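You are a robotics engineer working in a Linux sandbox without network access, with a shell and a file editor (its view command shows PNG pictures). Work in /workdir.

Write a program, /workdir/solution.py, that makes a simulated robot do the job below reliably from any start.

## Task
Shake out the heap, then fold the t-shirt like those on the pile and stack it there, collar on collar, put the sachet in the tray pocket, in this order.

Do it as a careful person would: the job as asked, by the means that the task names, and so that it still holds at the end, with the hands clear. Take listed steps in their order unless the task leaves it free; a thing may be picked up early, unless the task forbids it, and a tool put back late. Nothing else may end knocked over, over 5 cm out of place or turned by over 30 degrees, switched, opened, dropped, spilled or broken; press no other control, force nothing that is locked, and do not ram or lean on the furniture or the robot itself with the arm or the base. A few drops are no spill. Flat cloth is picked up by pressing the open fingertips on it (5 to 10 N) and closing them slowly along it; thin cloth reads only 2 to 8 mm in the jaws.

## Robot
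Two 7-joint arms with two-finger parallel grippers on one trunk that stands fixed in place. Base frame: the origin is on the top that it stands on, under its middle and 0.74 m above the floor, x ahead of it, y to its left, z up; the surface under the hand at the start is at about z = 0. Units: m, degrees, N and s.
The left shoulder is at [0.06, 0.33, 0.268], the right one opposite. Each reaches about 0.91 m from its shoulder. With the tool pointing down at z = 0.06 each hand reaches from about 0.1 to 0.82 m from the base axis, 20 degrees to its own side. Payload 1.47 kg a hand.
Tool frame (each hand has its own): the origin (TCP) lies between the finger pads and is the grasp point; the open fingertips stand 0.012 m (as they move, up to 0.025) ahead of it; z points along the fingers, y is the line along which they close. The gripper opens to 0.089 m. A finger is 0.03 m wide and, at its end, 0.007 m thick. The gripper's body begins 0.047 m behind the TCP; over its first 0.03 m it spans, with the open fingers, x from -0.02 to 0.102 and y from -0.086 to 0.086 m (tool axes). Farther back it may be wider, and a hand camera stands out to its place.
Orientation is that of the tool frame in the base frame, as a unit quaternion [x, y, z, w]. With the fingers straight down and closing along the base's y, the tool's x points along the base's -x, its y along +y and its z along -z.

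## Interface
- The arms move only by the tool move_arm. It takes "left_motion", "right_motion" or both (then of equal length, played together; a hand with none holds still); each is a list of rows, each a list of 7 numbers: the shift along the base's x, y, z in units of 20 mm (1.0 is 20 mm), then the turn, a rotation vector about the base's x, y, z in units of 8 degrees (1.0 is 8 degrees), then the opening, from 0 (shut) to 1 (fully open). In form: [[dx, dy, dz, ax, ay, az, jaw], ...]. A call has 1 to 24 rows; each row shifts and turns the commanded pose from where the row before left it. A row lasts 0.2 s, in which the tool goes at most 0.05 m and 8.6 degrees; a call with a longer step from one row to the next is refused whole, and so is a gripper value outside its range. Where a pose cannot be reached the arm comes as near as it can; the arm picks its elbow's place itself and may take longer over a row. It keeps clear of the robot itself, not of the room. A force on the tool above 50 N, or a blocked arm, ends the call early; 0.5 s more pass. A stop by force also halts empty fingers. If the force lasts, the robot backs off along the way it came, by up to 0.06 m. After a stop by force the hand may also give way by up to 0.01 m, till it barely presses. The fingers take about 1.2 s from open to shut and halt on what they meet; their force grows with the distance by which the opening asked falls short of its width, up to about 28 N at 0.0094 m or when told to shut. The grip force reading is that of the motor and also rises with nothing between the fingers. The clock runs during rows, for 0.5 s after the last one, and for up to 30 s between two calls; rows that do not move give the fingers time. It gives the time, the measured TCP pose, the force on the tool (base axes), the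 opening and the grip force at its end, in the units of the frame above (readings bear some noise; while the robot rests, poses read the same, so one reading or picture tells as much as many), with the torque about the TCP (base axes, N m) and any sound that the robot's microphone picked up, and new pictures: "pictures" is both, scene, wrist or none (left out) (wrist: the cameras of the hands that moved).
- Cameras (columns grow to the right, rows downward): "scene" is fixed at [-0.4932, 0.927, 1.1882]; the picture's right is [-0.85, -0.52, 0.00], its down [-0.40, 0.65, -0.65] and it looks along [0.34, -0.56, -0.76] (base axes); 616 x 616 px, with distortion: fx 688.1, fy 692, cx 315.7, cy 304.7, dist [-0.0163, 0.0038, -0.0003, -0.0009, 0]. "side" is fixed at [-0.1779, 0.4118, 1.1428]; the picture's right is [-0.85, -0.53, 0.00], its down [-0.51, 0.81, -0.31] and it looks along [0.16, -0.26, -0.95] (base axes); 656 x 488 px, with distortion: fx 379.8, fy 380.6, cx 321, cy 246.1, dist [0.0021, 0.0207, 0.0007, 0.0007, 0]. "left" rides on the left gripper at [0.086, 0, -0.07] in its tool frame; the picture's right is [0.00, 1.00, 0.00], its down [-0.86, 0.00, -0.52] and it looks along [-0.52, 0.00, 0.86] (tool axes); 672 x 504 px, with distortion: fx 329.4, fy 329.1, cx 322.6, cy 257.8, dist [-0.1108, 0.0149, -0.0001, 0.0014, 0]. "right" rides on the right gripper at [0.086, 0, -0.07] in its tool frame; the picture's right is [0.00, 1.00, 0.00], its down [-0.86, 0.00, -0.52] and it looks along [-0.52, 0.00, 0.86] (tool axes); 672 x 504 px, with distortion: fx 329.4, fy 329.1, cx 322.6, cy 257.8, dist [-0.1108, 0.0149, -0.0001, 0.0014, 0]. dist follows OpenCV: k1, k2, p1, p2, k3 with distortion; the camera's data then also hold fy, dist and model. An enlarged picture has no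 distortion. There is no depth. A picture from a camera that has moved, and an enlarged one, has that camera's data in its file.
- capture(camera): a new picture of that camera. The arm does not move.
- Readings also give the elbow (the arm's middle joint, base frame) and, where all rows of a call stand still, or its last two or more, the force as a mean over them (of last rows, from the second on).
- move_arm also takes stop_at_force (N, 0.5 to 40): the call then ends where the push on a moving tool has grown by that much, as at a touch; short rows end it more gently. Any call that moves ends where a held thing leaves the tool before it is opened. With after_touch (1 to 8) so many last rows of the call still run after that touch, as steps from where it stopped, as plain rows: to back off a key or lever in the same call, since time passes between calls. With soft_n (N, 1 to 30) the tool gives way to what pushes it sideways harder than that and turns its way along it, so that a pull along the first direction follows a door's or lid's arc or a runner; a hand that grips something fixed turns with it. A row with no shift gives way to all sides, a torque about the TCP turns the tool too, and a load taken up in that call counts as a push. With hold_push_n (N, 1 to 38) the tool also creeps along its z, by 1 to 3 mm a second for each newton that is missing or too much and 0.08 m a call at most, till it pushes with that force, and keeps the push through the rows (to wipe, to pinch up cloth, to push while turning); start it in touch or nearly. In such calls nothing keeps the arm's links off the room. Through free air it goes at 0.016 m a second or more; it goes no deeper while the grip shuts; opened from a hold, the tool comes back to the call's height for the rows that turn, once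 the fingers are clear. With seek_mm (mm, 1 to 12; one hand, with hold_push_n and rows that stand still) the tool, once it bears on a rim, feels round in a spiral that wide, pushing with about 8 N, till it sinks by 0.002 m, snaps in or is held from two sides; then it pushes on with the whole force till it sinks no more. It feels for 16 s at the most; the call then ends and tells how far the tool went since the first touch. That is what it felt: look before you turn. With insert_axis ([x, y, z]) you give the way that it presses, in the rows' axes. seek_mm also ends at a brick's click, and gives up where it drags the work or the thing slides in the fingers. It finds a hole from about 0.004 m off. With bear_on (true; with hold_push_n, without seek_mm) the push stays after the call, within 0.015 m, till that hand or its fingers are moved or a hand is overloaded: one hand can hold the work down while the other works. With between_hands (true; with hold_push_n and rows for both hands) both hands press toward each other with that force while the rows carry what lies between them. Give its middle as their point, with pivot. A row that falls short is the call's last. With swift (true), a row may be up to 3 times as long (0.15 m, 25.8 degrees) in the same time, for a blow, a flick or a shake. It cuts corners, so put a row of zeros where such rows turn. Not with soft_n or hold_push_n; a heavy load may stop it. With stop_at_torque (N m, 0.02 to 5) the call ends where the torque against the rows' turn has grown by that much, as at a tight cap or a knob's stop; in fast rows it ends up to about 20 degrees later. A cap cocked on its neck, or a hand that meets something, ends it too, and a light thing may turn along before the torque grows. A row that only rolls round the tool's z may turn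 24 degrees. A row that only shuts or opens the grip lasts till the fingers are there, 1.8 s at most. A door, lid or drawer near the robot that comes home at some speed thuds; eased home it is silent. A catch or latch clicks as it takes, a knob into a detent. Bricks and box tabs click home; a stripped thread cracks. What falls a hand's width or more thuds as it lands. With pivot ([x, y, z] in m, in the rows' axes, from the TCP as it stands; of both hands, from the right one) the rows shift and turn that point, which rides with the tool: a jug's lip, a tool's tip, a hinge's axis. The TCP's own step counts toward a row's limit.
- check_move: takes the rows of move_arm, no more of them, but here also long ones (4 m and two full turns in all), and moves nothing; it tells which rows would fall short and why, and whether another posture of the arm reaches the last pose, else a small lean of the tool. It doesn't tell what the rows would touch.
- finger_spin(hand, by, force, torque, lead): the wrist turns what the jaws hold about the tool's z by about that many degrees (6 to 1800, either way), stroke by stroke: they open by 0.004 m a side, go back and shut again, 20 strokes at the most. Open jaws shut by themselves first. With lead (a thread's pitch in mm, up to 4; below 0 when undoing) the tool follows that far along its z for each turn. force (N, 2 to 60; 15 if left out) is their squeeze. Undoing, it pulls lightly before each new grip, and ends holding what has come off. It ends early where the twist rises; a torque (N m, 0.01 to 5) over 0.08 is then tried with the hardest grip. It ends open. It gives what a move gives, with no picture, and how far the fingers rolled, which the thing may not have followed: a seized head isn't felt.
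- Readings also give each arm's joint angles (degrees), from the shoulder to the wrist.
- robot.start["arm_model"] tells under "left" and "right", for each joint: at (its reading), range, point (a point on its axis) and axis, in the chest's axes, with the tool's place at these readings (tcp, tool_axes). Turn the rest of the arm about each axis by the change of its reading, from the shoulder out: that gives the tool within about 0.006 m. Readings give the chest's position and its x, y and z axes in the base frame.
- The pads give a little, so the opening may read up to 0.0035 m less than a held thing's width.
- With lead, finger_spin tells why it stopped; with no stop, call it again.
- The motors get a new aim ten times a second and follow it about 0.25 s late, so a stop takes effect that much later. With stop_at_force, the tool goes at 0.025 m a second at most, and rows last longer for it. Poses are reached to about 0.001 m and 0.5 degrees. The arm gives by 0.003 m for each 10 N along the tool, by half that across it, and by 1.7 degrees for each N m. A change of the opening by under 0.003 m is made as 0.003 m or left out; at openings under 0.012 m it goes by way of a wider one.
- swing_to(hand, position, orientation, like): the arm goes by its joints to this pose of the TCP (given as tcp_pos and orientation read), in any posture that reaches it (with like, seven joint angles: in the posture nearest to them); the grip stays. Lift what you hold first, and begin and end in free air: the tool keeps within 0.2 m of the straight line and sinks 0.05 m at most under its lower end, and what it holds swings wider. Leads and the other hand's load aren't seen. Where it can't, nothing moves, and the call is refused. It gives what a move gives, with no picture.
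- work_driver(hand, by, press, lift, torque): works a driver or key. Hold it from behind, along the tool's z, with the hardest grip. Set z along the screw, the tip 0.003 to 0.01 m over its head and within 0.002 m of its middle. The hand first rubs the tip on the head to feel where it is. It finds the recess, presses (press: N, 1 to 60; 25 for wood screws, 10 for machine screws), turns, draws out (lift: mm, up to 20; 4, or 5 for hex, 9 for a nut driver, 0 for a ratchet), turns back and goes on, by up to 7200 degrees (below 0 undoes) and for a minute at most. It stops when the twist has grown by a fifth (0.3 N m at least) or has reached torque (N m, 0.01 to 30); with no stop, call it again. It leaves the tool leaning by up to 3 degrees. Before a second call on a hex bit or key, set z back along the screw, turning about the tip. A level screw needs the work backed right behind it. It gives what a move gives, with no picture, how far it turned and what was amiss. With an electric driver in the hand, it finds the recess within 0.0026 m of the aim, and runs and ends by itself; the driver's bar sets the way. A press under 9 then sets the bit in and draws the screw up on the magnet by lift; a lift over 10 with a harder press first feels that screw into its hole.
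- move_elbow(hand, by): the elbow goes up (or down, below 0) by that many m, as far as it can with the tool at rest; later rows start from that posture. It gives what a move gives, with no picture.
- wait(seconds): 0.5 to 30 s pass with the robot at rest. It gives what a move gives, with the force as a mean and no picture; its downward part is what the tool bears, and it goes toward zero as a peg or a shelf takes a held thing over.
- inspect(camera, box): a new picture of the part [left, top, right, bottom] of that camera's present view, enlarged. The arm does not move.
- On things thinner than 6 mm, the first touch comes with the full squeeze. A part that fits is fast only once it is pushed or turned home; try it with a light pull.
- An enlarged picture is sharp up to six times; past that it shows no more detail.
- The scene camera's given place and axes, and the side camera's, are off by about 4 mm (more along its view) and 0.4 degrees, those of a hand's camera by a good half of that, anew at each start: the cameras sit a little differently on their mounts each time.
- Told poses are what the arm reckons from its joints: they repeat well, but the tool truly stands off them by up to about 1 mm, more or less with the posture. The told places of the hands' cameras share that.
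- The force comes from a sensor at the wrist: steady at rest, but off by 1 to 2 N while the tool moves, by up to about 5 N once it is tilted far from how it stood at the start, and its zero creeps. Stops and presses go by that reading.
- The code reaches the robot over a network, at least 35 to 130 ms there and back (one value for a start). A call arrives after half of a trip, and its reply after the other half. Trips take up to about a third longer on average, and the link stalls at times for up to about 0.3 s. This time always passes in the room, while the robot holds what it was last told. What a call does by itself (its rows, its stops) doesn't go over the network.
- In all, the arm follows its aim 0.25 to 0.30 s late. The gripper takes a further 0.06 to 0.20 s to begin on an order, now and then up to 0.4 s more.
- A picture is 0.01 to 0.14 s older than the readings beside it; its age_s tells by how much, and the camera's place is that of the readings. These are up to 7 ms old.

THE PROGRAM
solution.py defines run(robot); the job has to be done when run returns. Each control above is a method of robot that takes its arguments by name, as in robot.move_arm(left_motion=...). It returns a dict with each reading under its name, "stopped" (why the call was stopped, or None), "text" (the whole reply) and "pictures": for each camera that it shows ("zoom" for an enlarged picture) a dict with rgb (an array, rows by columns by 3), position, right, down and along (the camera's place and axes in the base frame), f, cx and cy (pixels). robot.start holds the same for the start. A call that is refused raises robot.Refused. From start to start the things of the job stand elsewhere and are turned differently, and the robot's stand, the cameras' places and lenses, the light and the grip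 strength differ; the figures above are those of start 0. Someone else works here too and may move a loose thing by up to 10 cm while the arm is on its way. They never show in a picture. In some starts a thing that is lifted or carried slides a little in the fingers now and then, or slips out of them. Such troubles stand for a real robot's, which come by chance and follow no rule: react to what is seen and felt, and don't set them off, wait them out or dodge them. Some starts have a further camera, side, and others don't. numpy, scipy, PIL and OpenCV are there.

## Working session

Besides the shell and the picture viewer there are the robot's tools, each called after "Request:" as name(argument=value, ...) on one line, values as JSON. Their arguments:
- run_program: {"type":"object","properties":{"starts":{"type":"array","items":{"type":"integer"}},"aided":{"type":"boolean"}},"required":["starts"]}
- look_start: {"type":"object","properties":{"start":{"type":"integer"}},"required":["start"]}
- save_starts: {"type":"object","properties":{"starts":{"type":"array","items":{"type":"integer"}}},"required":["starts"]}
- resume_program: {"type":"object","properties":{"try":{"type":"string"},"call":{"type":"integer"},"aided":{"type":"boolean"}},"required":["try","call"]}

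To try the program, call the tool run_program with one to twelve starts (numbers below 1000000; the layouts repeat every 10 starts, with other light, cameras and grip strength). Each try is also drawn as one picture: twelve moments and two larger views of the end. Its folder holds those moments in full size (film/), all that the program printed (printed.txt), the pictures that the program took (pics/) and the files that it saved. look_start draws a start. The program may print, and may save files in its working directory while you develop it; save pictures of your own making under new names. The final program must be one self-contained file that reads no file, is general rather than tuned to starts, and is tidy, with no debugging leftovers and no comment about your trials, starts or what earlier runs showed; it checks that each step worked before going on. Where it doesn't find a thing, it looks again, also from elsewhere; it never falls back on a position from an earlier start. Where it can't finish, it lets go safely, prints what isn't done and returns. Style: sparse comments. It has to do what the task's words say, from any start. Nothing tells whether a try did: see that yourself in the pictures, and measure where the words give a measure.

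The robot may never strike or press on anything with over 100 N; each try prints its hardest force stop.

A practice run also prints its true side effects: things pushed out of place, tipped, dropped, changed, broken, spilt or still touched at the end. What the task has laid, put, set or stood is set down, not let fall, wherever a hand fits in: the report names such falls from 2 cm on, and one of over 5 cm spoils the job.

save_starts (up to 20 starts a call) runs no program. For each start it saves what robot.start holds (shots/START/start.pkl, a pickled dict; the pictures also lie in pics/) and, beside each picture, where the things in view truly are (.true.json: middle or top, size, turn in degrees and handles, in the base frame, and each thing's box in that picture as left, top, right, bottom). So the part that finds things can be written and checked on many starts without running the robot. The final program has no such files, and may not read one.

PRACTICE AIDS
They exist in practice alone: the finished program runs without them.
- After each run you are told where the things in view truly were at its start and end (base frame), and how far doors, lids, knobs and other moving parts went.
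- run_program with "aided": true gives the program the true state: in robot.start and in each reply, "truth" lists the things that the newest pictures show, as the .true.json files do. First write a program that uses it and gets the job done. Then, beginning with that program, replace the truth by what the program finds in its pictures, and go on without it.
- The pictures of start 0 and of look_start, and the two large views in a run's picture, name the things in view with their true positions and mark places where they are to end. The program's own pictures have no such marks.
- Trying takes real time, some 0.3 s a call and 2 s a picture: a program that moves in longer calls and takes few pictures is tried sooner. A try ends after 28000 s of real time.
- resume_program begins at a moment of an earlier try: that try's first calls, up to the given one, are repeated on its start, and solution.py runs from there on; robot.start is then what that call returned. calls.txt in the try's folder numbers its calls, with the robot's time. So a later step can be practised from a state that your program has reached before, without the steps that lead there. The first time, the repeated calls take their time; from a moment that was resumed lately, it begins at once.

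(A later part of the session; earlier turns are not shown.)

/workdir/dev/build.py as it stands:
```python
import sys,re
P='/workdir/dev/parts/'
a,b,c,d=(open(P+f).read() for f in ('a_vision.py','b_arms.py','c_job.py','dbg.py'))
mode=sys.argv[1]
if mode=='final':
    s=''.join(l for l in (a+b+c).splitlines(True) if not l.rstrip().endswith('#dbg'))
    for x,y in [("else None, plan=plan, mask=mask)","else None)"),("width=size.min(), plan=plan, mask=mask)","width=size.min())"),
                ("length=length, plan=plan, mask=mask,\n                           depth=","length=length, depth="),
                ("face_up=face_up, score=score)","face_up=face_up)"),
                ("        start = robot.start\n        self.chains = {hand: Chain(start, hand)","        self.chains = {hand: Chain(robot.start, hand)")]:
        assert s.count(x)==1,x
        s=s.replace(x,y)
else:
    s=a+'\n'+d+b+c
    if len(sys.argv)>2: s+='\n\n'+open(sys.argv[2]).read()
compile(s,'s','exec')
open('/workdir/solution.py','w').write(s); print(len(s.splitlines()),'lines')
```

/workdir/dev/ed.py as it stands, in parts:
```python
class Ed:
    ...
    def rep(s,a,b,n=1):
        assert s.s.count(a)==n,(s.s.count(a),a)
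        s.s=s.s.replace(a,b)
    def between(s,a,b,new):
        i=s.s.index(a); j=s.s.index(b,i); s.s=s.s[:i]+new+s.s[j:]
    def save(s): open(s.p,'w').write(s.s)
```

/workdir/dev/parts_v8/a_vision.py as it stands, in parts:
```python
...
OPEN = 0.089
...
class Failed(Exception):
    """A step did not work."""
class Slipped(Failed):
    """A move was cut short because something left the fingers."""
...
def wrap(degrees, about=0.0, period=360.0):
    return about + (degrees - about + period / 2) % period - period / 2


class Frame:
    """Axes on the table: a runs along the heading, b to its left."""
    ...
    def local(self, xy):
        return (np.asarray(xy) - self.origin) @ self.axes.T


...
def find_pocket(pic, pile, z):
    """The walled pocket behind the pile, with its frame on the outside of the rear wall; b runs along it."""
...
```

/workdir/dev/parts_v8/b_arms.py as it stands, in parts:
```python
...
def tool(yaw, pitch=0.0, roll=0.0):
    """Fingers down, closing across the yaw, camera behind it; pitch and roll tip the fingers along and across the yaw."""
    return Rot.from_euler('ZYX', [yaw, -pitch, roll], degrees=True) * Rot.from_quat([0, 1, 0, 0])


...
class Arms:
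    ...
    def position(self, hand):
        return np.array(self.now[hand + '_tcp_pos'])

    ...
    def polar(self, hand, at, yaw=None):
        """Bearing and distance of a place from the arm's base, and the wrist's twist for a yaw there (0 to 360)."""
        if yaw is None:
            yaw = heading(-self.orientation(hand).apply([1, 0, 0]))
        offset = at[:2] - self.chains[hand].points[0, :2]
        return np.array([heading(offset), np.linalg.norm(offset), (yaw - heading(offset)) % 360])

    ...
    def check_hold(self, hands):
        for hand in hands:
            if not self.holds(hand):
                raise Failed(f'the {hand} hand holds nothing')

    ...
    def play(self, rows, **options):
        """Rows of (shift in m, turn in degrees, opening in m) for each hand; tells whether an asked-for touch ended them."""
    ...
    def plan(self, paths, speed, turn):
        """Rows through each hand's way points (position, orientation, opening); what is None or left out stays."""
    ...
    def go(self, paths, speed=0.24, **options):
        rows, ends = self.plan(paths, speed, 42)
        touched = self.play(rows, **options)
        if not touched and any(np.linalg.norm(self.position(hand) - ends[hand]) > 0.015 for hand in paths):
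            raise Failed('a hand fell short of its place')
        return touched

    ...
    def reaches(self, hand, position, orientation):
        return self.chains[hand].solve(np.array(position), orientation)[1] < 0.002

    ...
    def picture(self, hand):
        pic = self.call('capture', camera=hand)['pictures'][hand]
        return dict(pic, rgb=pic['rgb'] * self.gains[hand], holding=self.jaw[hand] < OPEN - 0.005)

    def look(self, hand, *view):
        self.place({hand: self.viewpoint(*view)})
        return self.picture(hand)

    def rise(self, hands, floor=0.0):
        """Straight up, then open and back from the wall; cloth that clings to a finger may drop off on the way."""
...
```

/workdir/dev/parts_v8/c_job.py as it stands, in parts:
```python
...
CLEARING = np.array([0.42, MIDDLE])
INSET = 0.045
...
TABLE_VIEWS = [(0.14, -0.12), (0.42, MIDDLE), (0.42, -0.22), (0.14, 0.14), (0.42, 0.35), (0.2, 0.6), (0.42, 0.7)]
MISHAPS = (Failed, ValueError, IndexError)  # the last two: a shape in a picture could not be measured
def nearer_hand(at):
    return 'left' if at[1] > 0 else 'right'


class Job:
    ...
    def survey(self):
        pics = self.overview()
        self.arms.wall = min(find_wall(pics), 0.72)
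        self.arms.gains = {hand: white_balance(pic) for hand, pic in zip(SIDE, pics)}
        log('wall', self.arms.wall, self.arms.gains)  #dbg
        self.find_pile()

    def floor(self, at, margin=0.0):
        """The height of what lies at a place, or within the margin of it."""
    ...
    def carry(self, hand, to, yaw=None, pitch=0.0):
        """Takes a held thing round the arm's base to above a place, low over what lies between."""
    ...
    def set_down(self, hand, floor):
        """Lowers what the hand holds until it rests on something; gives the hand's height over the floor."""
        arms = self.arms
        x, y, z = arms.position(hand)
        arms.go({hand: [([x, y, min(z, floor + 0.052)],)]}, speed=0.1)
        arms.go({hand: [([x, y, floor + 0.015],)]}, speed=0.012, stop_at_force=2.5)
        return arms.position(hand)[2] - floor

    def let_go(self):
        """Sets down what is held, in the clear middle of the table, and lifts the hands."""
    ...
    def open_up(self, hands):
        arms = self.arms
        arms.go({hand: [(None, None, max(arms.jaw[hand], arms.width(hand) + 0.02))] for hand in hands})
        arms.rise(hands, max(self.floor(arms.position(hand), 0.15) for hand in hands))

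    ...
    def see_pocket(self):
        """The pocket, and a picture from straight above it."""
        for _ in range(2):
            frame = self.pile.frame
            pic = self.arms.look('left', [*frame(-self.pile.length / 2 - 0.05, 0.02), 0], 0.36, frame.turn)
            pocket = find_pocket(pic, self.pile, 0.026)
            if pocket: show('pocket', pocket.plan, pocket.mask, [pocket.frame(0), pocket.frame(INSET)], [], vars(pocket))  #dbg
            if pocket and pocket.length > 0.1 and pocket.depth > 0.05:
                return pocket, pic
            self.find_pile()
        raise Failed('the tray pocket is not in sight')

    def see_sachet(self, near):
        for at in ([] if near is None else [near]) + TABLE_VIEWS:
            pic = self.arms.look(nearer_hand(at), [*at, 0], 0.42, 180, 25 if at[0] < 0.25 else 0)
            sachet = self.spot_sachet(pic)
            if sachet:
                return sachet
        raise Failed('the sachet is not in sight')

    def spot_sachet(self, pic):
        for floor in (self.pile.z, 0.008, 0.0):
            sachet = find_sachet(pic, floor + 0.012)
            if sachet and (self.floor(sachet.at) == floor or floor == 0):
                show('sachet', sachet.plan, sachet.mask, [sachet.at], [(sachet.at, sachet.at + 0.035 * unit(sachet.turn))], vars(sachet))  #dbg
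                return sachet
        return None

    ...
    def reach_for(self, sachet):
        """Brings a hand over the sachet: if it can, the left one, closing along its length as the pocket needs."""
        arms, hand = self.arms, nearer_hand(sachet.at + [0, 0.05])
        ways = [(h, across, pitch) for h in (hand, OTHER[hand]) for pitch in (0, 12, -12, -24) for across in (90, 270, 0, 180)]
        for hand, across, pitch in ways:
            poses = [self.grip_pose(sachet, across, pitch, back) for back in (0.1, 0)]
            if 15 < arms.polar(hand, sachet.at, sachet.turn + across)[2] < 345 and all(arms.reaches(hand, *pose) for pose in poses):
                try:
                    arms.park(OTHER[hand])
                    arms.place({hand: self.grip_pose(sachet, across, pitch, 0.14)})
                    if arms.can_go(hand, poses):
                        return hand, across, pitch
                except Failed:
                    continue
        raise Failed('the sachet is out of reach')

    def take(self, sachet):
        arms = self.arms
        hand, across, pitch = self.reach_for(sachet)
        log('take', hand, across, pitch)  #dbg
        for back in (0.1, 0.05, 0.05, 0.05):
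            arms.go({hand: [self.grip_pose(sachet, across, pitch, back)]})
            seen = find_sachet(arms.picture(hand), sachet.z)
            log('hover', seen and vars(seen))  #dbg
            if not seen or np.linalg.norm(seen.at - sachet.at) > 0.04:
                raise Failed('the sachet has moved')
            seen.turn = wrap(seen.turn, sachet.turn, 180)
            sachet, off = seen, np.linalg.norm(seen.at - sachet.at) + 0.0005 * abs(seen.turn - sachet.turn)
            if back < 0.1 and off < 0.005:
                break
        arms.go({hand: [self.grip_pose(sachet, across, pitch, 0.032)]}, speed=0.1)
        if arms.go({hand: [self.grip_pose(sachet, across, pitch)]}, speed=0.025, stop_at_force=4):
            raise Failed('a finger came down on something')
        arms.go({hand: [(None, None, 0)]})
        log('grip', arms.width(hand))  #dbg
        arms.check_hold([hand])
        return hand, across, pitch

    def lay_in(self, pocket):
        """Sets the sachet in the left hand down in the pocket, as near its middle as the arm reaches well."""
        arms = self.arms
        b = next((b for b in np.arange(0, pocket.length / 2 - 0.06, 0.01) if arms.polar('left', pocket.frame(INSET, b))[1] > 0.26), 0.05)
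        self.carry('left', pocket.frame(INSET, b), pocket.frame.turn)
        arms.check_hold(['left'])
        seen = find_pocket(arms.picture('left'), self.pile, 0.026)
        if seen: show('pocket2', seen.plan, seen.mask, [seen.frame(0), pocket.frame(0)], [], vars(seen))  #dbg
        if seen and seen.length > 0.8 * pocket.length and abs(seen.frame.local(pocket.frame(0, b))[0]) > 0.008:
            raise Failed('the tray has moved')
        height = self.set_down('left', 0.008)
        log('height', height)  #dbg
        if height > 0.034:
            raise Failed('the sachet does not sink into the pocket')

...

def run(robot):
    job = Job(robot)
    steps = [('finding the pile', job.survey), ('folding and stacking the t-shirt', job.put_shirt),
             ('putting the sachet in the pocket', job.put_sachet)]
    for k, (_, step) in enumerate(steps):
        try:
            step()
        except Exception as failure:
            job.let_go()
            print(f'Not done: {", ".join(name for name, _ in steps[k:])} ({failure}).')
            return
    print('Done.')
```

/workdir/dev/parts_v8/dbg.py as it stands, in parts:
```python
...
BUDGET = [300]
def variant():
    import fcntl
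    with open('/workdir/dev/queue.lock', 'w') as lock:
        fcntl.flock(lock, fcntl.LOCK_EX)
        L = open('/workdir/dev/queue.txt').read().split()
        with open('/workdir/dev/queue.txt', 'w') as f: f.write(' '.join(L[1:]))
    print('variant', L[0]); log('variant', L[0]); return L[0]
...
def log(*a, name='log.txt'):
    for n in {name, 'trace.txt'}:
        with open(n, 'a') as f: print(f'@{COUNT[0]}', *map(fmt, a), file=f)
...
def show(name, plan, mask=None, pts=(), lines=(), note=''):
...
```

View /workdir/view/a.jpg

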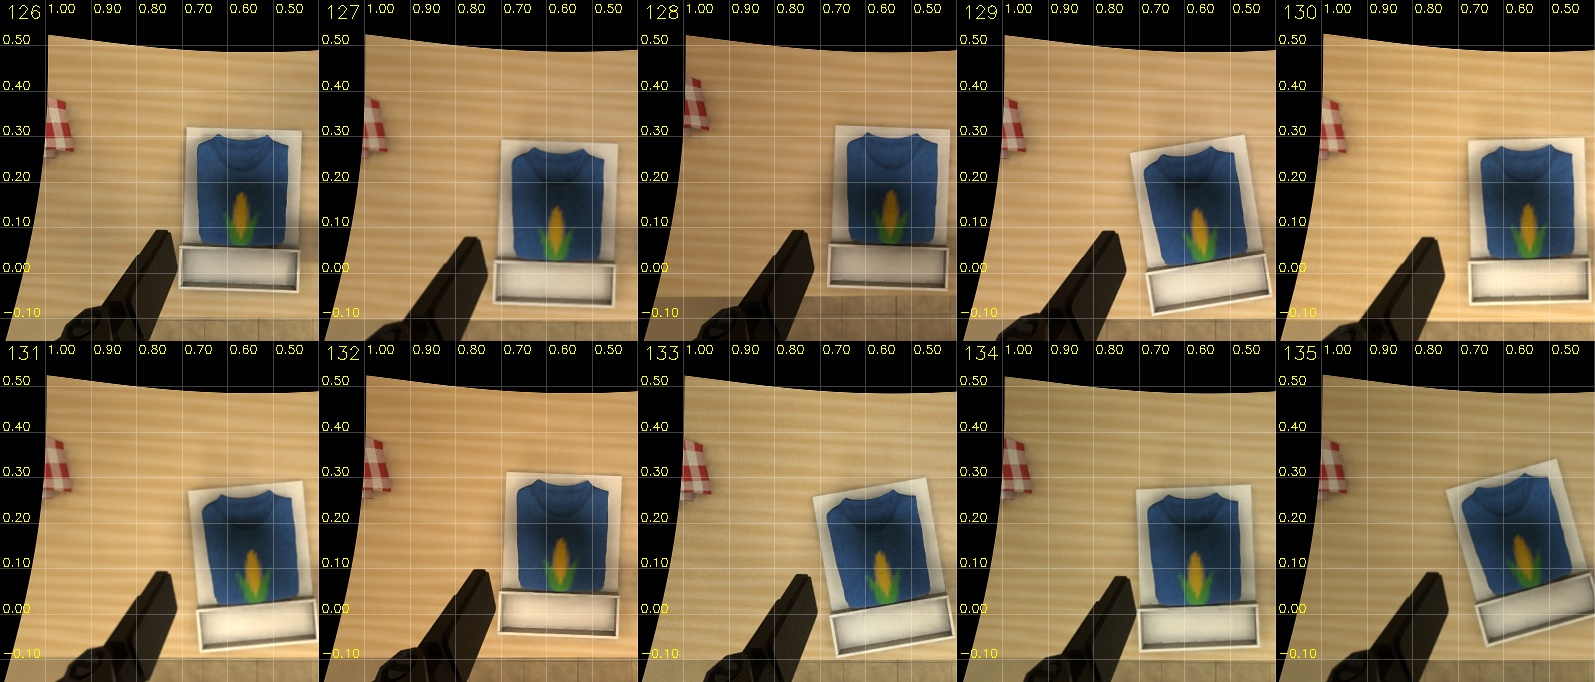

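```bash
cd /workdir; python - <<'E'
import sys; sys.path.insert(0,'dev')
from ed import Ed
e=Ed('c_job.py')
e.rep('''        """The pocket, and a picture from straight above it."""''','''        """The pocket, with the place in it nearest to its middle that the left arm reaches well, and a picture from above."""''')
e.rep("""            if pocket and pocket.length > 0.1 and pocket.depth > 0.05:
""","""            if pocket and pocket.length > 0.1 and pocket.depth > 0.05:
                places = pocket.frame(INSET, np.arange(0, max(pocket.length / 2 - 0.065, 0.001), 0.01))
                place = next((at for at in places if self.arms.polar('left', at)[1] > 0.26), places[-1])
                pocket.place = Frame(place, pocket.frame.turn)
""")
e.between("    def see_sachet(self, near):","    def spot_sachet(",'''    def see_sachet(self, near):
        for at in near + TABLE_VIEWS:
            with suppress(Failed):
                sachet = self.spot_sachet(self.arms.look(nearer_hand(at), [*at, 0], 0.42, 180, 25 if at[0] < 0.25 else 0))
                if sachet:
                    return sachet
        raise Failed('the sachet is not in sight')

''')
e.rep("""            if 15 < arms.polar(hand, sachet.at, sachet.turn + across)[2] < 345 and all(arms.reaches(hand, *pose) for pose in poses):
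""","""            body = poses[1][0] + poses[1][1].apply([[x, side * y, -0.047] for x, y in ((0.1, 0.03), (-0.02, 0.07)) for side in (1, -1)])
            free = 15 < arms.polar(hand, sachet.at, sachet.turn + across)[2] < 345 and all(self.floor(at) < at[2] - 0.01 for at in body)
            if free and all(arms.reaches(hand, *pose) for pose in poses):
""")
e.rep("""    def take(self, sachet):
        arms = self.arms
        hand, across, pitch = self.reach_for(sachet)
""","""    def take(self, sachet, hand, across, pitch):
        arms = self.arms
""")
e.rep("""        arms.check_hold([hand])
        return hand, across, pitch
""","""        arms.check_hold([hand])
""")
e.between("    def lay_in(self, pocket):","\n\ndef run(robot)",'''    def work_free(self, sachet, pocket):
        """Slides the sachet clear of the pocket's walls if they leave the fingers no room; tells whether it had to."""
        arms, place = self.arms, pocket.place
        beyond = (abs(pocket.frame.local(sachet.at) - [INSET, 0]) - [INSET, pocket.length / 2]).max()
        square = (abs(place.local(sachet.at)) < [0.018, 0.014]).all() and abs(wrap(sachet.turn - place.turn, 0, 90)) < 10
        if square or beyond > 0.06 or sachet.z > self.pile.z:
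            return False
        to = place.origin if beyond < 0 else pocket.frame(INSET + 0.02, pocket.length / 2 + 0.09)
        spin = wrap(place.turn + 90 - sachet.turn, 0, 180)
        log('work free', sachet.at, to, spin)  #dbg
        arms.place({'left': ([*sachet.at, 0.16], tool(place.turn - spin / 2))})
        arms.go({'left': [([*sachet.at, 0.088], None, 0.02)]})
        if not arms.go({'left': [([*sachet.at, 0.035],)]}, speed=0.02, stop_at_force=2.5):
            raise Failed('the sachet is not under the fingers')
        path = [([*to, arms.position('left')[2]], tool(place.turn + spin / 2))]
        arms.play(arms.plan({'left': path}, 0.025, 15)[0], hold_push_n=3)
        arms.rise(['left'])
        return True

    def lay_in(self, pocket):
        """Takes the sachet in the left hand round the pile, low over the table, and sets it down in the pocket."""
        arms, place, pile = self.arms, pocket.place, self.pile
        if np.linalg.norm(arms.position('left')[:2] - place.origin) < 0.04:
            way = [arms.position('left')[:2]]
        else:
            self.carry('left', pile.frame(pile.length / 2 + 0.11, pile.width / 2 + 0.11), place.turn)
            way = [pile.frame(-pile.length / 2, pile.width / 2 + 0.11), pocket.frame(INSET, pocket.length / 2 + 0.04)]
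        arms.go({'left': [([*at, 0.066], tool(place.turn)) for at in way + [place.origin]]}, speed=0.12)
        arms.check_hold(['left'])
        seen = find_pocket(arms.picture('left'), pile, 0.026)
        if seen: show('pocket2', seen.plan, seen.mask, [seen.frame(0), pocket.frame(0)], [], [vars(seen), seen.frame.local(place.origin)])  #dbg
        if seen and seen.length > 0.8 * pocket.length and abs(seen.frame.local(place.origin)[0] - INSET) > 0.008:
            raise Failed('the tray has moved')
        height = self.set_down('left', 0.008)
        log('height', height)  #dbg
        if height > 0.034:
            raise Failed('the sachet does not sink into the pocket')

    def put_sachet(self):
        hand, laid = None, False
        for _ in range(14):
            near = [self.arms.position(hand)[:2]] if hand else []
            try:
                pocket, pic = self.see_pocket()
                sachet = self.spot_sachet(pic) or self.see_sachet(near)
                corners = pocket.frame.local(Frame(sachet.at, sachet.turn)(
                    np.array([1, 1, -1, -1]) * sachet.length / 2, np.array([1, -1, 1, -1]) * sachet.width / 2))
                if laid and (abs(corners - [INSET, 0]) < [INSET - 0.005, pocket.length / 2 - 0.005]).all():
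                    log('in pocket', pocket.frame.local(sachet.at), wrap(sachet.turn - pocket.frame.turn, 90, 180))  #dbg
                    return
                if self.work_free(sachet, pocket):
                    continue
                laid = False
                hand, across, pitch = self.reach_for(sachet)
                self.take(sachet, hand, across, pitch)
                if hand == 'left' and across % 180 and pitch == 0:
                    self.lay_in(pocket)
                    laid = True
                else:
                    self.carry(hand, CLEARING, pitch=pitch)
                    self.arms.check_hold([hand])
                    self.set_down(hand, 0)
                self.open_up([hand])
            except MISHAPS as failure:
                print('Taking the sachet again:', failure)
                log('FAILED', failure)  #dbg
                self.let_go()
        raise Failed('the sachet could not be put in the pocket')
''')
e.save()
E
cat > dev/sach.py <<'E'
import inspect
_go, _lay, _Job = Arms.go, Job.lay_in, Job
def run(robot):
    v = variant(); BUDGET[0] = 200
    job = Job(robot); job.survey()
    if job.pile.z < 0.065: job.pile.z = job.pile.z
    n = [0]
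    def lay(self, pocket):
        n[0] += 1
        if v == 'std' or n[0] > 1: return _lay(self, pocket)
        arms, pile = self.arms, self.pile
        a, b, yaw, z = map(float, v.split(','))
        self.carry('left', pile.frame(pile.length / 2 + 0.11, pile.width / 2 + 0.11), pocket.place.turn)
        arms.go({'left': [([*pile.frame(-pile.length / 2, pile.width / 2 + 0.11), 0.066],), ([*pocket.frame(INSET + a, b), z], tool(pocket.place.turn + yaw))]})
        _go(arms, {'left': [(None, None, OPEN)]}); log('INJECTED')
        raise Slipped('injected')
    Job.lay_in = lay
    try: job.put_sachet(); print('Done')
    except Failed as f: print('FAILED', f)
E
python dev/build.py dev dev/sach.py; echo "std std 0,0.04,0,0.066 0,0.085,0,0.066 0,0.105,0,0.066 0,0.125,0,0.066 0.005,0.15,0,0.066 0,0.08,50,0.13 0,0.03,90,0.1 -0.01,0.0,-35,0.1 0.02,0.165,0,0.066 0,0.115,10,0.066" > dev/queue.txt
```

```text
1309 lines
```

Request:
run_program(starts=[30,31,32,33,34,35,36,37,38,39,40,41], aided=false)

```text
start 30: the program ran to its end; ended at 163 s after 91 calls; force stops 1, the hardest at 51 N; side effects: none; picture: runs/044_start30/film.png
truly, at the start (base frame, m): blue t-shirt middle [0.323, -0.261, 0.028], its own corners (two of the hem, then the upper outer ends) [[0.26, -0.244, 0.002], [0.29, -0.331, 0.002], [0.32, -0.357, 0.001], [0.278, -0.179, 0.001]], the middle of its top edge [0.423, -0.28, 0.002], 20% lying open; sachet middle [0.075, -0.155, 0.011], turned -110.0 degrees; tray pocket top [0.001, 0.541, 0.008], turned 92.0 degrees
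truly, at the end (base frame, m): blue t-shirt middle [0.323, -0.261, 0.028], its own corners (two of the hem, then the upper outer ends) [[0.26, -0.244, 0.002], [0.29, -0.331, 0.002], [0.32, -0.357, 0.001], [0.278, -0.179, 0.001]], the middle of its top edge [0.423, -0.28, 0.002], 20% lying open; sachet middle [-0.006, 0.558, 0.019], turned -169.0 degrees; tray pocket top [0.006, 0.513, 0.008], turned 97.0 degrees; folded t-shirt middle [0.171, 0.53, 0.039], turned -83.0 degrees; linen tray middle [0.13, 0.527, 0.013], turned -83.0 degrees; folded t-shirt middle [0.18, 0.537, 0.018], turned -84.0 degrees
variant 0,0.125,0,0.066
Taking the sachet again: injected
Taking the sachet again: stopped in row 20 (left hand): the force on the tool passed its limit at 51 N (the readings are from after the stop); the commanded pose is now the measured one
Done

start 31: the program ran to its end; ended at 88 s after 51 calls; force stops 0; side effects: none; picture: runs/044_start31/film.png
truly, at the start (base frame, m): blue t-shirt middle [0.324, -0.181, 0.028], its own corners (two of the hem, then the upper outer ends) [[0.259, -0.176, 0.002], [0.305, -0.256, 0.002], [0.34, -0.276, 0.001], [0.265, -0.109, 0.001]], the middle of its top edge [0.426, -0.181, 0.002], 21% lying open; sachet middle [0.081, -0.141, 0.011], turned -115.0 degrees; tray pocket top [-0.014, 0.533, 0.008], turned 95.0 degrees
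truly, at the end (base frame, m): blue t-shirt middle [0.324, -0.181, 0.028], its own corners (two of the hem, then the upper outer ends) [[0.259, -0.176, 0.002], [0.305, -0.256, 0.002], [0.34, -0.276, 0.001], [0.265, -0.109, 0.001]], the middle of its top edge [0.426, -0.181, 0.002], 21% lying open; sachet middle [-0.019, 0.581, 0.019], turned 4.0 degrees; tray pocket top [-0.014, 0.533, 0.008], turned 95.0 degrees; folded t-shirt middle [0.152, 0.546, 0.039], turned -84.0 degrees; linen tray middle [0.111, 0.545, 0.013], turned -85.0 degrees; folded t-shirt middle [0.162, 0.553, 0.018], turned -85.0 degrees
variant std
Done

start 32: the program ran to its end; ended at 196 s after 119 calls; force stops 0; side effects: linen tray was pushed out of place; picture: runs/044_start32/film.png
truly, at the start (base frame, m): blue t-shirt middle [0.322, -0.241, 0.028], its own corners (two of the hem, then the upper outer ends) [[0.263, -0.212, 0.002], [0.276, -0.303, 0.002], [0.301, -0.335, 0.001], [0.293, -0.152, 0.001]], the middle of its top edge [0.417, -0.279, 0.002], 20% lying open; sachet middle [0.063, -0.142, 0.011], turned -123.0 degrees; tray pocket top [0.008, 0.574, 0.008], turned 88.0 degrees; crank wheel middle [0.434, 0.2, 0.775], turned -90.0 degrees; lid board middle [0.519, 0.135, 0.746], turned -90.0 degrees
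truly, at the end (base frame, m): blue t-shirt middle [0.322, -0.241, 0.028], its own corners (two of the hem, then the upper outer ends) [[0.263, -0.212, 0.002], [0.276, -0.303, 0.002], [0.301, -0.335, 0.001], [0.293, -0.152, 0.001]], the middle of its top edge [0.417, -0.279, 0.002], 20% lying open; sachet middle [0.019, 0.639, 0.019], turned -32.0 degrees; tray pocket top [-0.001, 0.595, 0.008], turned 57.0 degrees; folded t-shirt middle [0.142, 0.494, 0.039], turned -125.0 degrees; linen tray middle [0.104, 0.528, 0.013], turned -123.0 degrees; folded t-shirt middle [0.145, 0.498, 0.018], turned -126.0 degrees
variant 0,0.115,10,0.066
Taking the sachet again: injected
Taking the sachet again: the sachet does not sink into the pocket
Letting go where the hands are: a hand fell short of its place
Done

start 33: the program ran to its end; ended at 142 s after 82 calls; force stops 0; side effects: none; picture: runs/044_start33/film.png
truly, at the start (base frame, m): blue t-shirt middle [0.326, -0.269, 0.028], its own corners (two of the hem, then the upper outer ends) [[0.264, -0.249, 0.002], [0.289, -0.337, 0.002], [0.318, -0.366, 0.001], [0.286, -0.185, 0.001]], the middle of its top edge [0.425, -0.294, 0.002], 20% lying open; sachet middle [0.097, -0.112, 0.011], turned -103.0 degrees; tray pocket top [-0.013, 0.545, 0.008], turned 100.0 degrees; crank wheel middle [0.434, 0.2, 0.775], turned -90.0 degrees; lid board middle [0.519, 0.135, 0.746], turned -90.0 degrees
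truly, at the end (base frame, m): blue t-shirt middle [0.326, -0.269, 0.028], its own corners (two of the hem, then the upper outer ends) [[0.264, -0.249, 0.002], [0.289, -0.337, 0.002], [0.318, -0.366, 0.001], [0.286, -0.185, 0.001]], the middle of its top edge [0.425, -0.294, 0.002], 20% lying open; sachet middle [-0.02, 0.58, 0.019], turned -170.0 degrees; tray pocket top [-0.012, 0.542, 0.008], turned 100.0 degrees; folded t-shirt middle [0.153, 0.569, 0.039], turned -79.0 degrees; linen tray middle [0.111, 0.564, 0.013], turned -80.0 degrees; folded t-shirt middle [0.161, 0.578, 0.018], turned -81.0 degrees
variant 0.005,0.15,0,0.066
Taking the sachet again: injected
Done

start 34: the program crashed; ended at 353 s after 201 calls; force stops 1, the hardest at 50 N; side effects: linen tray was pushed out of place; tee pile was pushed out of place; linen sachet is still touched; picture: runs/044_start34/film.png
truly, at the start (base frame, m): blue t-shirt middle [0.336, -0.162, 0.028], its own corners (two of the hem, then the upper outer ends) [[0.272, -0.146, 0.002], [0.304, -0.233, 0.002], [0.335, -0.259, 0.001], [0.289, -0.081, 0.001]], the middle of its top edge [0.436, -0.179, 0.002], 20% lying open; sachet middle [0.11, -0.163, 0.011], turned -64.0 degrees; tray pocket top [-0.015, 0.571, 0.008], turned 93.0 degrees; crank wheel middle [0.434, 0.2, 0.775], turned -90.0 degrees; lid board middle [0.519, 0.135, 0.746], turned -90.0 degrees
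truly, at the end (base frame, m): blue t-shirt middle [0.336, -0.162, 0.028], its own corners (two of the hem, then the upper outer ends) [[0.272, -0.146, 0.002], [0.304, -0.233, 0.002], [0.335, -0.259, 0.001], [0.289, -0.081, 0.001]], the middle of its top edge [0.436, -0.179, 0.002], 20% lying open; sachet middle [-0.025, 0.58, 0.052], turned -165.0 degrees; linen tray middle [0.088, 0.663, 0.013], turned -45.0 degrees; folded t-shirt middle [0.124, 0.501, 0.033], turned 54.0 degrees; folded t-shirt middle [0.111, 0.69, 0.018], turned -44.0 degrees
variant 0,0.08,50,0.13
Taking the sachet again: injected
Taking the sachet again: stopped in row 12 (left hand): the force on the tool passed its limit at 50 N (the readings are from after the stop); the commanded pose is now the measured one
Taking the sachet again: the sachet does not sink into the pocket
Taking the sachet again: the sachet does not sink into the pocket
Taking the sachet again: the sachet does not sink into the pocket
Taking the sachet again: the sachet does not sink into the pocket
call budget

start 35: the program ran to its end; ended at 282 s after 200 calls; force stops 1, the hardest at 59 N; side effects: linen tray was pushed out of place; picture: runs/044_start35/film.png
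truly, at the start (base frame, m): blue t-shirt middle [0.339, -0.179, 0.028], its own corners (two of the hem, then the upper outer ends) [[0.278, -0.157, 0.002], [0.3, -0.246, 0.002], [0.329, -0.275, 0.001], [0.301, -0.094, 0.001]], the middle of its top edge [0.437, -0.206, 0.002], 20% lying open; sachet middle [0.072, -0.156, 0.011], turned -75.0 degrees; tray pocket top [0.022, 0.523, 0.008], turned 106.0 degrees; lid board middle [0.519, 0.135, 0.746], turned -90.0 degrees
truly, at the end (base frame, m): blue t-shirt middle [0.339, -0.18, 0.028], its own corners (two of the hem, then the upper outer ends) [[0.278, -0.157, 0.002], [0.3, -0.246, 0.002], [0.329, -0.275, 0.001], [0.298, -0.104, 0.001]], the middle of its top edge [0.437, -0.206, 0.002], 20% lying open; sachet middle [0.431, 0.042, 0.028], turned -27.0 degrees; tray pocket top [0.419, 0.074, 0.009], turned -69.0 degrees; linen tray middle [0.302, 0.03, 0.014], turned 111.0 degrees; folded t-shirt middle [0.258, 0.032, 0.04], turned 106.0 degrees; folded t-shirt middle [0.252, 0.025, 0.019], turned 106.0 degrees
variant 0,0.04,0,0.066
Taking the sachet again: injected
Taking the sachet again: stopped in row 14 (left hand): the force on the tool passed its limit at 59 N (the readings are from after the stop); the commanded pose is now the measured one
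Taking the sachet again: a finger came down on something
Taking the sachet again: a finger came down on something
Taking the sachet again: a finger came down on something
Taking the sachet again: a finger came down on something
Taking the sachet again: a finger came down on something
Taking the sachet again: a finger came down on something
Taking the sachet again: a finger came down on something
Taking the sachet again: a finger came down on something
FAILED the sachet could not be put in the pocket

start 36: the program ran to its end; ended at 133 s after 77 calls; force stops 0; side effects: none; picture: runs/044_start36/film.png
truly, at the start (base frame, m): blue t-shirt middle [0.345, -0.198, 0.028], its own corners (two of the hem, then the upper outer ends) [[0.281, -0.183, 0.002], [0.314, -0.269, 0.002], [0.345, -0.295, 0.001], [0.297, -0.118, 0.001]], the middle of its top edge [0.446, -0.214, 0.002], 20% lying open; sachet middle [0.092, -0.159, 0.011], turned -86.0 degrees; tray pocket top [0.019, 0.575, 0.008], turned 88.0 degrees
truly, at the end (base frame, m): blue t-shirt middle [0.345, -0.198, 0.028], its own corners (two of the hem, then the upper outer ends) [[0.281, -0.183, 0.002], [0.314, -0.269, 0.002], [0.345, -0.295, 0.001], [0.297, -0.118, 0.001]], the middle of its top edge [0.446, -0.214, 0.002], 20% lying open; sachet middle [0.013, 0.563, 0.019], turned 9.0 degrees; tray pocket top [0.024, 0.522, 0.008], turned 97.0 degrees; folded t-shirt middle [0.192, 0.527, 0.039], turned -82.0 degrees; linen tray middle [0.148, 0.538, 0.013], turned -83.0 degrees; folded t-shirt middle [0.2, 0.539, 0.018], turned -84.0 degrees
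variant 0.02,0.165,0,0.066
Taking the sachet again: injected
Done

start 37: the program ran to its end; ended at 266 s after 147 calls; force stops 0; side effects: linen tray was pushed out of place; picture: runs/044_start37/film.png
truly, at the start (base frame, m): blue t-shirt middle [0.342, -0.175, 0.028], its own corners (two of the hem, then the upper outer ends) [[0.281, -0.15, 0.002], [0.3, -0.24, 0.002], [0.327, -0.27, 0.001], [0.307, -0.088, 0.001]], the middle of its top edge [0.438, -0.206, 0.002], 21% lying open; sachet middle [0.076, -0.141, 0.011], turned -95.0 degrees; tray pocket top [-0.006, 0.576, 0.008], turned 88.0 degrees; lid board middle [0.519, 0.135, 0.746], turned -90.0 degrees
truly, at the end (base frame, m): blue t-shirt middle [0.342, -0.175, 0.028], its own corners (two of the hem, then the upper outer ends) [[0.281, -0.15, 0.002], [0.3, -0.24, 0.002], [0.327, -0.27, 0.001], [0.307, -0.088, 0.001]], the middle of its top edge [0.438, -0.206, 0.002], 21% lying open; sachet middle [0.006, 0.599, 0.019], turned 51.0 degrees; tray pocket top [0.008, 0.598, 0.008], turned 55.0 degrees; linen tray middle [0.11, 0.526, 0.013], turned -125.0 degrees; folded t-shirt middle [0.144, 0.498, 0.039], turned -125.0 degrees; folded t-shirt middle [0.148, 0.499, 0.018], turned -127.0 degrees
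variant 0,0.105,0,0.066
Taking the sachet again: injected
Taking the sachet again: stopped in row 15 (left hand): the held thing left the tool; the commanded pose is now the measured one
Letting go where the hands are: stopped in row 3 (left hand): the held thing left the tool; the commanded pose is now the measured one
FAILED the sachet could not be put in the pocket

start 38: the program crashed; ended at 356 s after 201 calls; force stops 0; side effects: linen tray was pushed out of place; picture: runs/044_start38/film.png
truly, at the start (base frame, m): blue t-shirt middle [0.353, -0.16, 0.028], its own corners (two of the hem, then the upper outer ends) [[0.288, -0.159, 0.002], [0.338, -0.236, 0.002], [0.374, -0.255, 0.001], [0.29, -0.092, 0.001]], the middle of its top edge [0.455, -0.155, 0.002], 20% lying open; sachet middle [0.163, -0.142, 0.011], turned -110.0 degrees; tray pocket top [0.025, 0.549, 0.008], turned 88.0 degrees
truly, at the end (base frame, m): blue t-shirt middle [0.353, -0.16, 0.028], its own corners (two of the hem, then the upper outer ends) [[0.288, -0.159, 0.002], [0.338, -0.236, 0.002], [0.374, -0.255, 0.001], [0.29, -0.092, 0.001]], the middle of its top edge [0.455, -0.155, 0.002], 20% lying open; sachet middle [0.418, 0.03, 0.011], turned -140.0 degrees; tray pocket top [0.072, 0.592, 0.008], turned -179.0 degrees; folded t-shirt middle [0.071, 0.759, 0.039], turned 1.0 degrees; folded t-shirt middle [0.069, 0.767, 0.018], turned 0.0 degrees; linen tray middle [0.07, 0.717, 0.013], turned 1.0 degrees
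variant 0,0.085,0,0.066
Taking the sachet again: injected
Taking the sachet again: the sachet does not sink into the pocket
Taking the sachet again: the tray pocket is not in sight
Taking the sachet again: the tray pocket is not in sight
Taking the sachet again: the tray pocket is not in sight
Taking the sachet again: the tray pocket is not in sight
Taking the sachet again: the tray pocket is not in sight
Taking the sachet again: the tray pocket is not in sight
Taking the sachet again: the tray pocket is not in sight
call budget

start 39: the program ran to its end; ended at 86 s after 51 calls; force stops 0; side effects: none; picture: runs/044_start39/film.png
truly, at the start (base frame, m): blue t-shirt middle [0.36, -0.195, 0.028], its own corners (two of the hem, then the upper outer ends) [[0.295, -0.199, 0.002], [0.35, -0.272, 0.002], [0.388, -0.288, 0.001], [0.292, -0.131, 0.001]], the middle of its top edge [0.461, -0.183, 0.002], 20% lying open; sachet middle [0.069, -0.125, 0.011], turned -103.0 degrees; tray pocket top [-0.01, 0.545, 0.008], turned 99.0 degrees; lid board middle [0.519, 0.135, 0.746], turned -90.0 degrees
truly, at the end (base frame, m): blue t-shirt middle [0.36, -0.195, 0.028], its own corners (two of the hem, then the upper outer ends) [[0.295, -0.199, 0.002], [0.35, -0.272, 0.002], [0.388, -0.288, 0.001], [0.292, -0.131, 0.001]], the middle of its top edge [0.461, -0.183, 0.002], 20% lying open; sachet middle [-0.019, 0.585, 0.019], turned 8.0 degrees; tray pocket top [-0.01, 0.545, 0.008], turned 99.0 degrees; folded t-shirt middle [0.154, 0.569, 0.039], turned -80.0 degrees; linen tray middle [0.113, 0.565, 0.013], turned -81.0 degrees; folded t-shirt middle [0.163, 0.577, 0.018], turned -82.0 degrees
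variant std
Done

start 40: the program ran to its end; ended at 276 s after 143 calls; force stops 0; side effects: linen sachet was dropped, not set down; sachet was let fall 7 cm into its place; picture: runs/044_start40/film.png
truly, at the start (base frame, m): blue t-shirt middle [0.323, -0.261, 0.028], its own corners (two of the hem, then the upper outer ends) [[0.26, -0.244, 0.002], [0.29, -0.331, 0.002], [0.32, -0.357, 0.001], [0.278, -0.179, 0.001]], the middle of its top edge [0.423, -0.28, 0.002], 20% lying open; sachet middle [0.075, -0.155, 0.011], turned -110.0 degrees; tray pocket top [0.001, 0.541, 0.008], turned 92.0 degrees; crank wheel middle [0.434, 0.2, 0.775], turned -90.0 degrees; lid board middle [0.519, 0.135, 0.746], turned -90.0 degrees
truly, at the end (base frame, m): blue t-shirt middle [0.323, -0.261, 0.028], its own corners (two of the hem, then the upper outer ends) [[0.26, -0.244, 0.002], [0.29, -0.331, 0.002], [0.32, -0.357, 0.001], [0.278, -0.179, 0.001]], the middle of its top edge [0.423, -0.28, 0.002], 20% lying open; sachet middle [0.0, 0.586, 0.019], turned 103.0 degrees; tray pocket top [0.001, 0.542, 0.008], turned 92.0 degrees; linen tray middle [0.126, 0.546, 0.013], turned -88.0 degrees; folded t-shirt middle [0.168, 0.545, 0.039], turned -88.0 degrees; folded t-shirt middle [0.177, 0.548, 0.018], turned -89.0 degrees
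variant 0,0.03,90,0.1
Taking the sachet again: injected
FAILED the sachet could not be put in the pocket

start 41: the program ran to its end; ended at 335 s after 192 calls; force stops 1, the hardest at 69 N; side effects: none; picture: runs/044_start41/film.png
truly, at the start (base frame, m): blue t-shirt middle [0.325, -0.181, 0.028], its own corners (two of the hem, then the upper outer ends) [[0.259, -0.176, 0.002], [0.305, -0.256, 0.002], [0.34, -0.276, 0.001], [0.265, -0.109, 0.001]], the middle of its top edge [0.426, -0.181, 0.002], 21% lying open; sachet middle [0.081, -0.141, 0.011], turned -115.0 degrees; tray pocket top [-0.014, 0.533, 0.008], turned 95.0 degrees
truly, at the end (base frame, m): blue t-shirt middle [0.325, -0.181, 0.028], its own corners (two of the hem, then the upper outer ends) [[0.259, -0.176, 0.002], [0.305, -0.256, 0.002], [0.34, -0.276, 0.001], [0.265, -0.109, 0.001]], the middle of its top edge [0.426, -0.181, 0.002], 21% lying open; sachet middle [-0.01, 0.586, 0.019], turned -12.0 degrees; tray pocket top [-0.016, 0.548, 0.008], turned 75.0 degrees; linen tray middle [0.104, 0.515, 0.013], turned -105.0 degrees; folded t-shirt middle [0.141, 0.496, 0.039], turned -107.0 degrees; folded t-shirt middle [0.148, 0.496, 0.018], turned -108.0 degrees
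variant -0.01,0.0,-35,0.1
Taking the sachet again: injected
Taking the sachet again: stopped in row 12 (left hand): the force on the tool passed its limit at 69 N (the readings are from after the stop); the commanded pose is now the measured one
Taking the sachet again: the sachet does not sink into the pocket
Taking the sachet again: stopped in row 13 (left hand): the held thing left the tool; the commanded pose is now the measured one
FAILED the sachet could not be put in the pocket
```

```bash
cd /workdir; for s in 35 30 40; do echo == $s; awk '/INJECTED/{p=1} p' runs/044_start$s/trace.txt | sed -E 's/ real=[0-9.]+//; s/ q=.*//' | grep -v -E 'capture|check_move' | paste -sd' ' | sed 's/ @/\n@/g' | tr -s ' ' | cut -c1-200 | head -$([ $s = 35 ] && echo 40 || echo 22); done
```

```text
== 35
@45 INJECTED
@45 FAILED injected
@46 move_arm t=79.8 l [0.0143, 0.5453, 0.0658] w=0.0888 g=0.1 F=[0.1, -0.2, -0.1] r [0.3295, -0.2499, 0.2704] w=0.0888 g=0.0 F=[-0.2, 0.1, 0.0]
@47 move_arm t=81.3 l [0.014, 0.5451, 0.2104] w=0.0888 g=0.0 F=[-0.1, -0.3, 0.1] r [0.3295, -0.2499, 0.2704] w=0.0888 g=0.0 F=[-0.2, 0.1, 0.0]
@48 swing_to t=85.2 l [0.0573, 0.5489, 0.2555] w=0.0888 g=0.0 F=[-0.1, -0.4, -0.2]
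@49 d06 pocket {frame: F([-0.019 0.488] 12.6), length: 0.312, depth: 0.100}
@49 d07 sachet {at: [0.014 0.544], turn: 103.134, z: 0.020, length: 0.068, width: 0.044}
@49 work free [0.014 0.544] [0.006 0.585] -0.510
@50 swing_to t=87.2 l [0.0137, 0.5437, 0.1596] w=0.0888 g=0.1 F=[0.1, -0.1, 0.0]
@51 move_arm t=88.2 l [0.0154, 0.5438, 0.0882] w=0.0272 g=1.5 F=[0.2, -0.5, 0.2]
@52 move_arm t=91.0 STOP=stopped in row 11 (left hand): the force on the tool changed by as much as was asked; the commanded pose now l l [0.0141, 0.5444, 0.0554] w=0.0196 g=0.2 F=[0.0, -0.5, 0.6]
@53 move_arm t=93.5 l [0.0048, 0.5854, 0.0545] w=0.0196 g=0.0 F=[0.2, 0.3, 0.5]
@54 move_arm t=95.0 l [0.0047, 0.5851, 0.1601] w=0.0768 g=0.1 F=[0.3, -0.5, -0.4]
@55 swing_to t=96.8 l [0.0574, 0.5488, 0.2556] w=0.0888 g=0.0 F=[0.1, -0.3, -0.7]
@56 d08 pocket {frame: F([-0.02 0.491] 11.9), length: 0.312, depth: 0.100}
@56 d09 sachet {at: [0.012 0.552], turn: 101.129, z: 0.020, length: 0.068, width: 0.044}
@56 work free [0.012 0.552] [0.006 0.589] 0.801
@57 swing_to t=98.8 l [0.0119, 0.5512, 0.1594] w=0.0888 g=0.0 F=[0.0, -0.4, -0.6]
@58 move_arm t=100.0 l [0.0124, 0.5519, 0.0886] w=0.0196 g=0.2 F=[-0.2, 0.2, -0.2]
@59 move_arm t=102.8 STOP=stopped in row 11 (left hand): the force on the tool changed by as much as was asked; the commanded pose now l l [0.0117, 0.5527, 0.0555] w=0.0196 g=0.6 F=[0.0, -0.7, 0.5]
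@60 move_arm t=105.1 l [0.0056, 0.5887, 0.0561] w=0.0196 g=0.0 F=[0.2, -0.4, -0.1]
@61 move_arm t=106.5 l [0.0059, 0.5873, 0.1593] w=0.0692 g=0.1 F=[0.2, -0.5, 0.0]
@62 swing_to t=108.3 l [0.0576, 0.5488, 0.2554] w=0.0888 g=0.0 F=[-0.3, -0.4, -0.3]
@63 d10 pocket {frame: F([-0.02 0.493] 15.0), length: 0.285, depth: 0.100}
@63 d11 sachet {at: [0.011 0.556], turn: 98.820, z: 0.020, length: 0.068, width: 0.044}
@63 work free [0.011 0.556] [0.006 0.573] 6.184
@64 swing_to t=110.3 l [0.0115, 0.5561, 0.1599] w=0.0888 g=0.0 F=[-0.1, -0.4, 0.0]
@65 move_arm t=111.4 l [0.01, 0.5555, 0.0881] w=0.0335 g=1.2 F=[0.0, 0.0, -0.2]
@66 move_arm t=114.1 STOP=stopped in row 11 (left hand): the force on the tool changed by as much as was asked; the commanded pose now l l [0.0107, 0.5562, 0.0555] w=0.02 g=0.2 F=[0.0, -0.7, 0.5]
@67 move_arm t=115.5 l [0.0056, 0.5723, 0.0555] w=0.02 g=0.0 F=[0.7, -0.3, 0.6]
@68 move_arm t=117.0 l [0.0057, 0.5725, 0.1601] w=0.0668 g=0.0 F=[0.2, -0.1, -0.4]
@69 swing_to t=118.6 l [0.0571, 0.549, 0.2555] w=0.0888 g=0.0 F=[-0.1, -0.1, -0.1]
@70 d12 pocket {frame: F([-0.019 0.491] 15.3), length: 0.285, depth: 0.100}
@70 d13 sachet {at: [0.009 0.562], turn: 103.241, z: 0.020, length: 0.068, width: 0.044}
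@71 swing_to t=124.1 l [0.0084, 0.5621, 0.1676] w=0.0888 g=0.0 F=[0.4, -0.2, -0.1]
@72 take left 90 0
@73 move_arm t=125.1 l [0.0097, 0.5628, 0.1282] w=0.0888 g=0.0 F=[0.2, -0.4, -0.1]
@74 hover {at: [0.01 0.564], turn: 103.069, z: 0.020, length: 0.068, width: 0.045}
@75 move_arm t=126.2 l [0.0092, 0.5636, 0.0784] w=0.0888 g=0.0 F=[0.1, -0.1, -0.1]
@76 hover {at: [0.009 0.564], turn: 103.134, z: 0.020, length: 0.068, width: 0.046}
== 30
@45 INJECTED
@45 FAILED injected
@46 move_arm t=76.5 l [-0.0013, 0.667, 0.0668] w=0.0888 g=0.1 F=[-0.1, -0.3, -0.1] r [0.3298, -0.2496, 0.2695] w=0.0888 g=0.0 F=[0.2, -0.1, 0.8]
@47 move_arm t=78.0 l [-0.0015, 0.6665, 0.2106] w=0.0888 g=0.1 F=[0.3, -0.6, -0.4] r [0.3298, -0.2496, 0.2695] w=0.0888 g=0.1 F=[0.1, 0.1, 0.7]
@48 swing_to t=79.8 l [0.0412, 0.556, 0.2552] w=0.0888 g=0.0 F=[0.5, -0.2, -0.3]
@49 d06 pocket {frame: F([-0.045 0.553] 0.9), length: 0.275, depth: 0.100}
@49 d07 sachet {at: [-0.002 0.683], turn: 2.603, z: 0.012, length: 0.045, width: 0.024}
@49 work free [-0.002 0.683] [-0. 0.584] 88.252
@50 swing_to t=82.6 l [-0.0018, 0.6829, 0.1597] w=0.0888 g=0.1 F=[0.3, -0.5, 0.3]
@51 move_arm t=83.7 l [-0.0023, 0.6822, 0.0876] w=0.0392 g=1.0 F=[0.0, -1.2, -0.2]
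@52 move_arm t=86.3 STOP=stopped in row 10 (left hand): the force on the tool changed by as much as was asked; the commanded pose now l l [-0.0021, 0.6833, 0.0564] w=0.02 g=0.2 F=[-0.1, -0.6, 0.1]
@53 move_arm t=91.8 l [0.0006, 0.6037, 0.043] w=0.02 g=0.1 F=[0.2, -0.5, -0.3]
@54 move_arm t=93.7 l [0.0002, 0.5841, 0.0353] w=0.02 g=0.0 F=[0.1, -0.8, -0.3]
@55 move_arm t=95.2 l [0.001, 0.5834, 0.1598] w=0.068 g=0.1 F=[0.1, -0.7, -0.5]
@56 swing_to t=96.8 l [0.041, 0.5564, 0.2552] w=0.0888 g=0.0 F=[0.3, -0.6, 0.0]
@57 d08 pocket {frame: F([-0.044 0.559] 2.0), length: 0.309, depth: 0.096}
@57 d09 sachet {at: [-0.009 0.689], turn: 94.086, z: 0.012, length: 0.060, width: 0.044}
@57 work free [-0.009 0.689] [-0. 0.591] -2.082
@58 swing_to t=99.5 l [-0.0084, 0.6888, 0.16] w=0.0888 g=0.0 F=[0.0, -0.5, 0.0]
@59 move_arm t=101.4 l [-0.0106, 0.6892, 0.088] w=0.02 g=0.0 F=[-0.3, -1.0, 0.2]
@60 move_arm t=104.3 STOP=stopped in row 12 (left hand): the force on the tool changed by as much as was asked; the commanded pose now l l [-0.0098, 0.69, 0.0512] w=0.02 g=0.0 F=[0.0, -0.3, 0.2]
@61 move_arm t=109.5 STOP=stopped in row 20 (left hand): the force on the tool passed its limit at 51 N (the readings are from after the l [-0.0069, 0.6261, 0.0403] w=0.0212 g=3.0 F=[-0.6, 3.7, -0.8]
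== 40
@45 INJECTED
@45 FAILED injected
@46 move_arm t=76.1 l [0.0009, 0.5704, 0.0993] w=0.0888 g=0.1 F=[0.1, 0.0, 0.3] r [0.3306, -0.2498, 0.2698] w=0.0888 g=0.1 F=[0.1, 0.0, 0.0]
@47 move_arm t=77.6 l [0.0005, 0.5701, 0.2126] w=0.0884 g=0.1 F=[0.3, 0.1, 0.5] r [0.3307, -0.2498, 0.2699] w=0.0888 g=0.0 F=[0.2, 0.0, -0.1]
@48 swing_to t=79.3 l [0.0415, 0.558, 0.2556] w=0.0888 g=0.0 F=[0.1, 0.3, 0.1]
@49 d06 pocket {frame: F([-0.045 0.54 ] 1.2), length: 0.248, depth: 0.100}
@49 d07 sachet {at: [0.001 0.57 ], turn: 1.878, z: 0.020, length: 0.068, width: 0.044}
@49 work free [0.001 0.57 ] [-0.001 0.591] 89.345
@50 swing_to t=82.1 l [0.0015, 0.5699, 0.16] w=0.0888 g=0.0 F=[0.2, -0.2, 0.3]
@51 move_arm t=83.2 l [0.0019, 0.57, 0.0879] w=0.0316 g=1.0 F=[0.2, 0.0, 0.1]
@52 move_arm t=86.0 STOP=stopped in row 11 (left hand): the force on the tool changed by as much as was asked; the commanded pose now l l [0.0012, 0.5708, 0.0551] w=0.0204 g=0.7 F=[0.5, -0.2, 1.2]
@53 move_arm t=91.4 l [-0.0013, 0.5868, 0.0549] w=0.0204 g=0.1 F=[0.4, -0.4, 1.0]
@54 move_arm t=93.2 l [-0.0016, 0.5911, 0.0551] w=0.0204 g=0.2 F=[0.4, -0.6, 0.6]
@55 move_arm t=94.6 l [-0.0012, 0.5905, 0.1595] w=0.0705 g=0.0 F=[0.3, -0.3, 0.0]
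@56 swing_to t=96.5 l [0.0407, 0.5581, 0.2556] w=0.0888 g=0.0 F=[0.3, 0.1, -0.1]
@57 d08 pocket {frame: F([-0.045 0.54 ] 1.2), length: 0.248, depth: 0.100}
@57 d09 sachet {at: [0.001 0.575], turn: 10.784, z: 0.020, length: 0.068, width: 0.043}
@57 work free [0.001 0.575] [-0.001 0.591] 80.460
@58 swing_to t=99.2 l [0.0013, 0.5741, 0.1598] w=0.0888 g=0.0 F=[0.2, -0.1, 0.3]
@59 move_arm t=100.2 l [0.0017, 0.5748, 0.088] w=0.0352 g=1.8 F=[0.5, 0.2, 0.0]
@60 move_arm t=103.0 STOP=stopped in row 11 (left hand): the force on the tool changed by as much as was asked; the commanded pose now l l [0.001, 0.5757, 0.0551] w=0.02 g=0.1 F=[0.1, -0.5, 0.8]
@61 move_arm t=108.4 l [-0.0013, 0.5894, 0.0551] w=0.02 g=0.2 F=[0.4, 0.0, 1.1]
```

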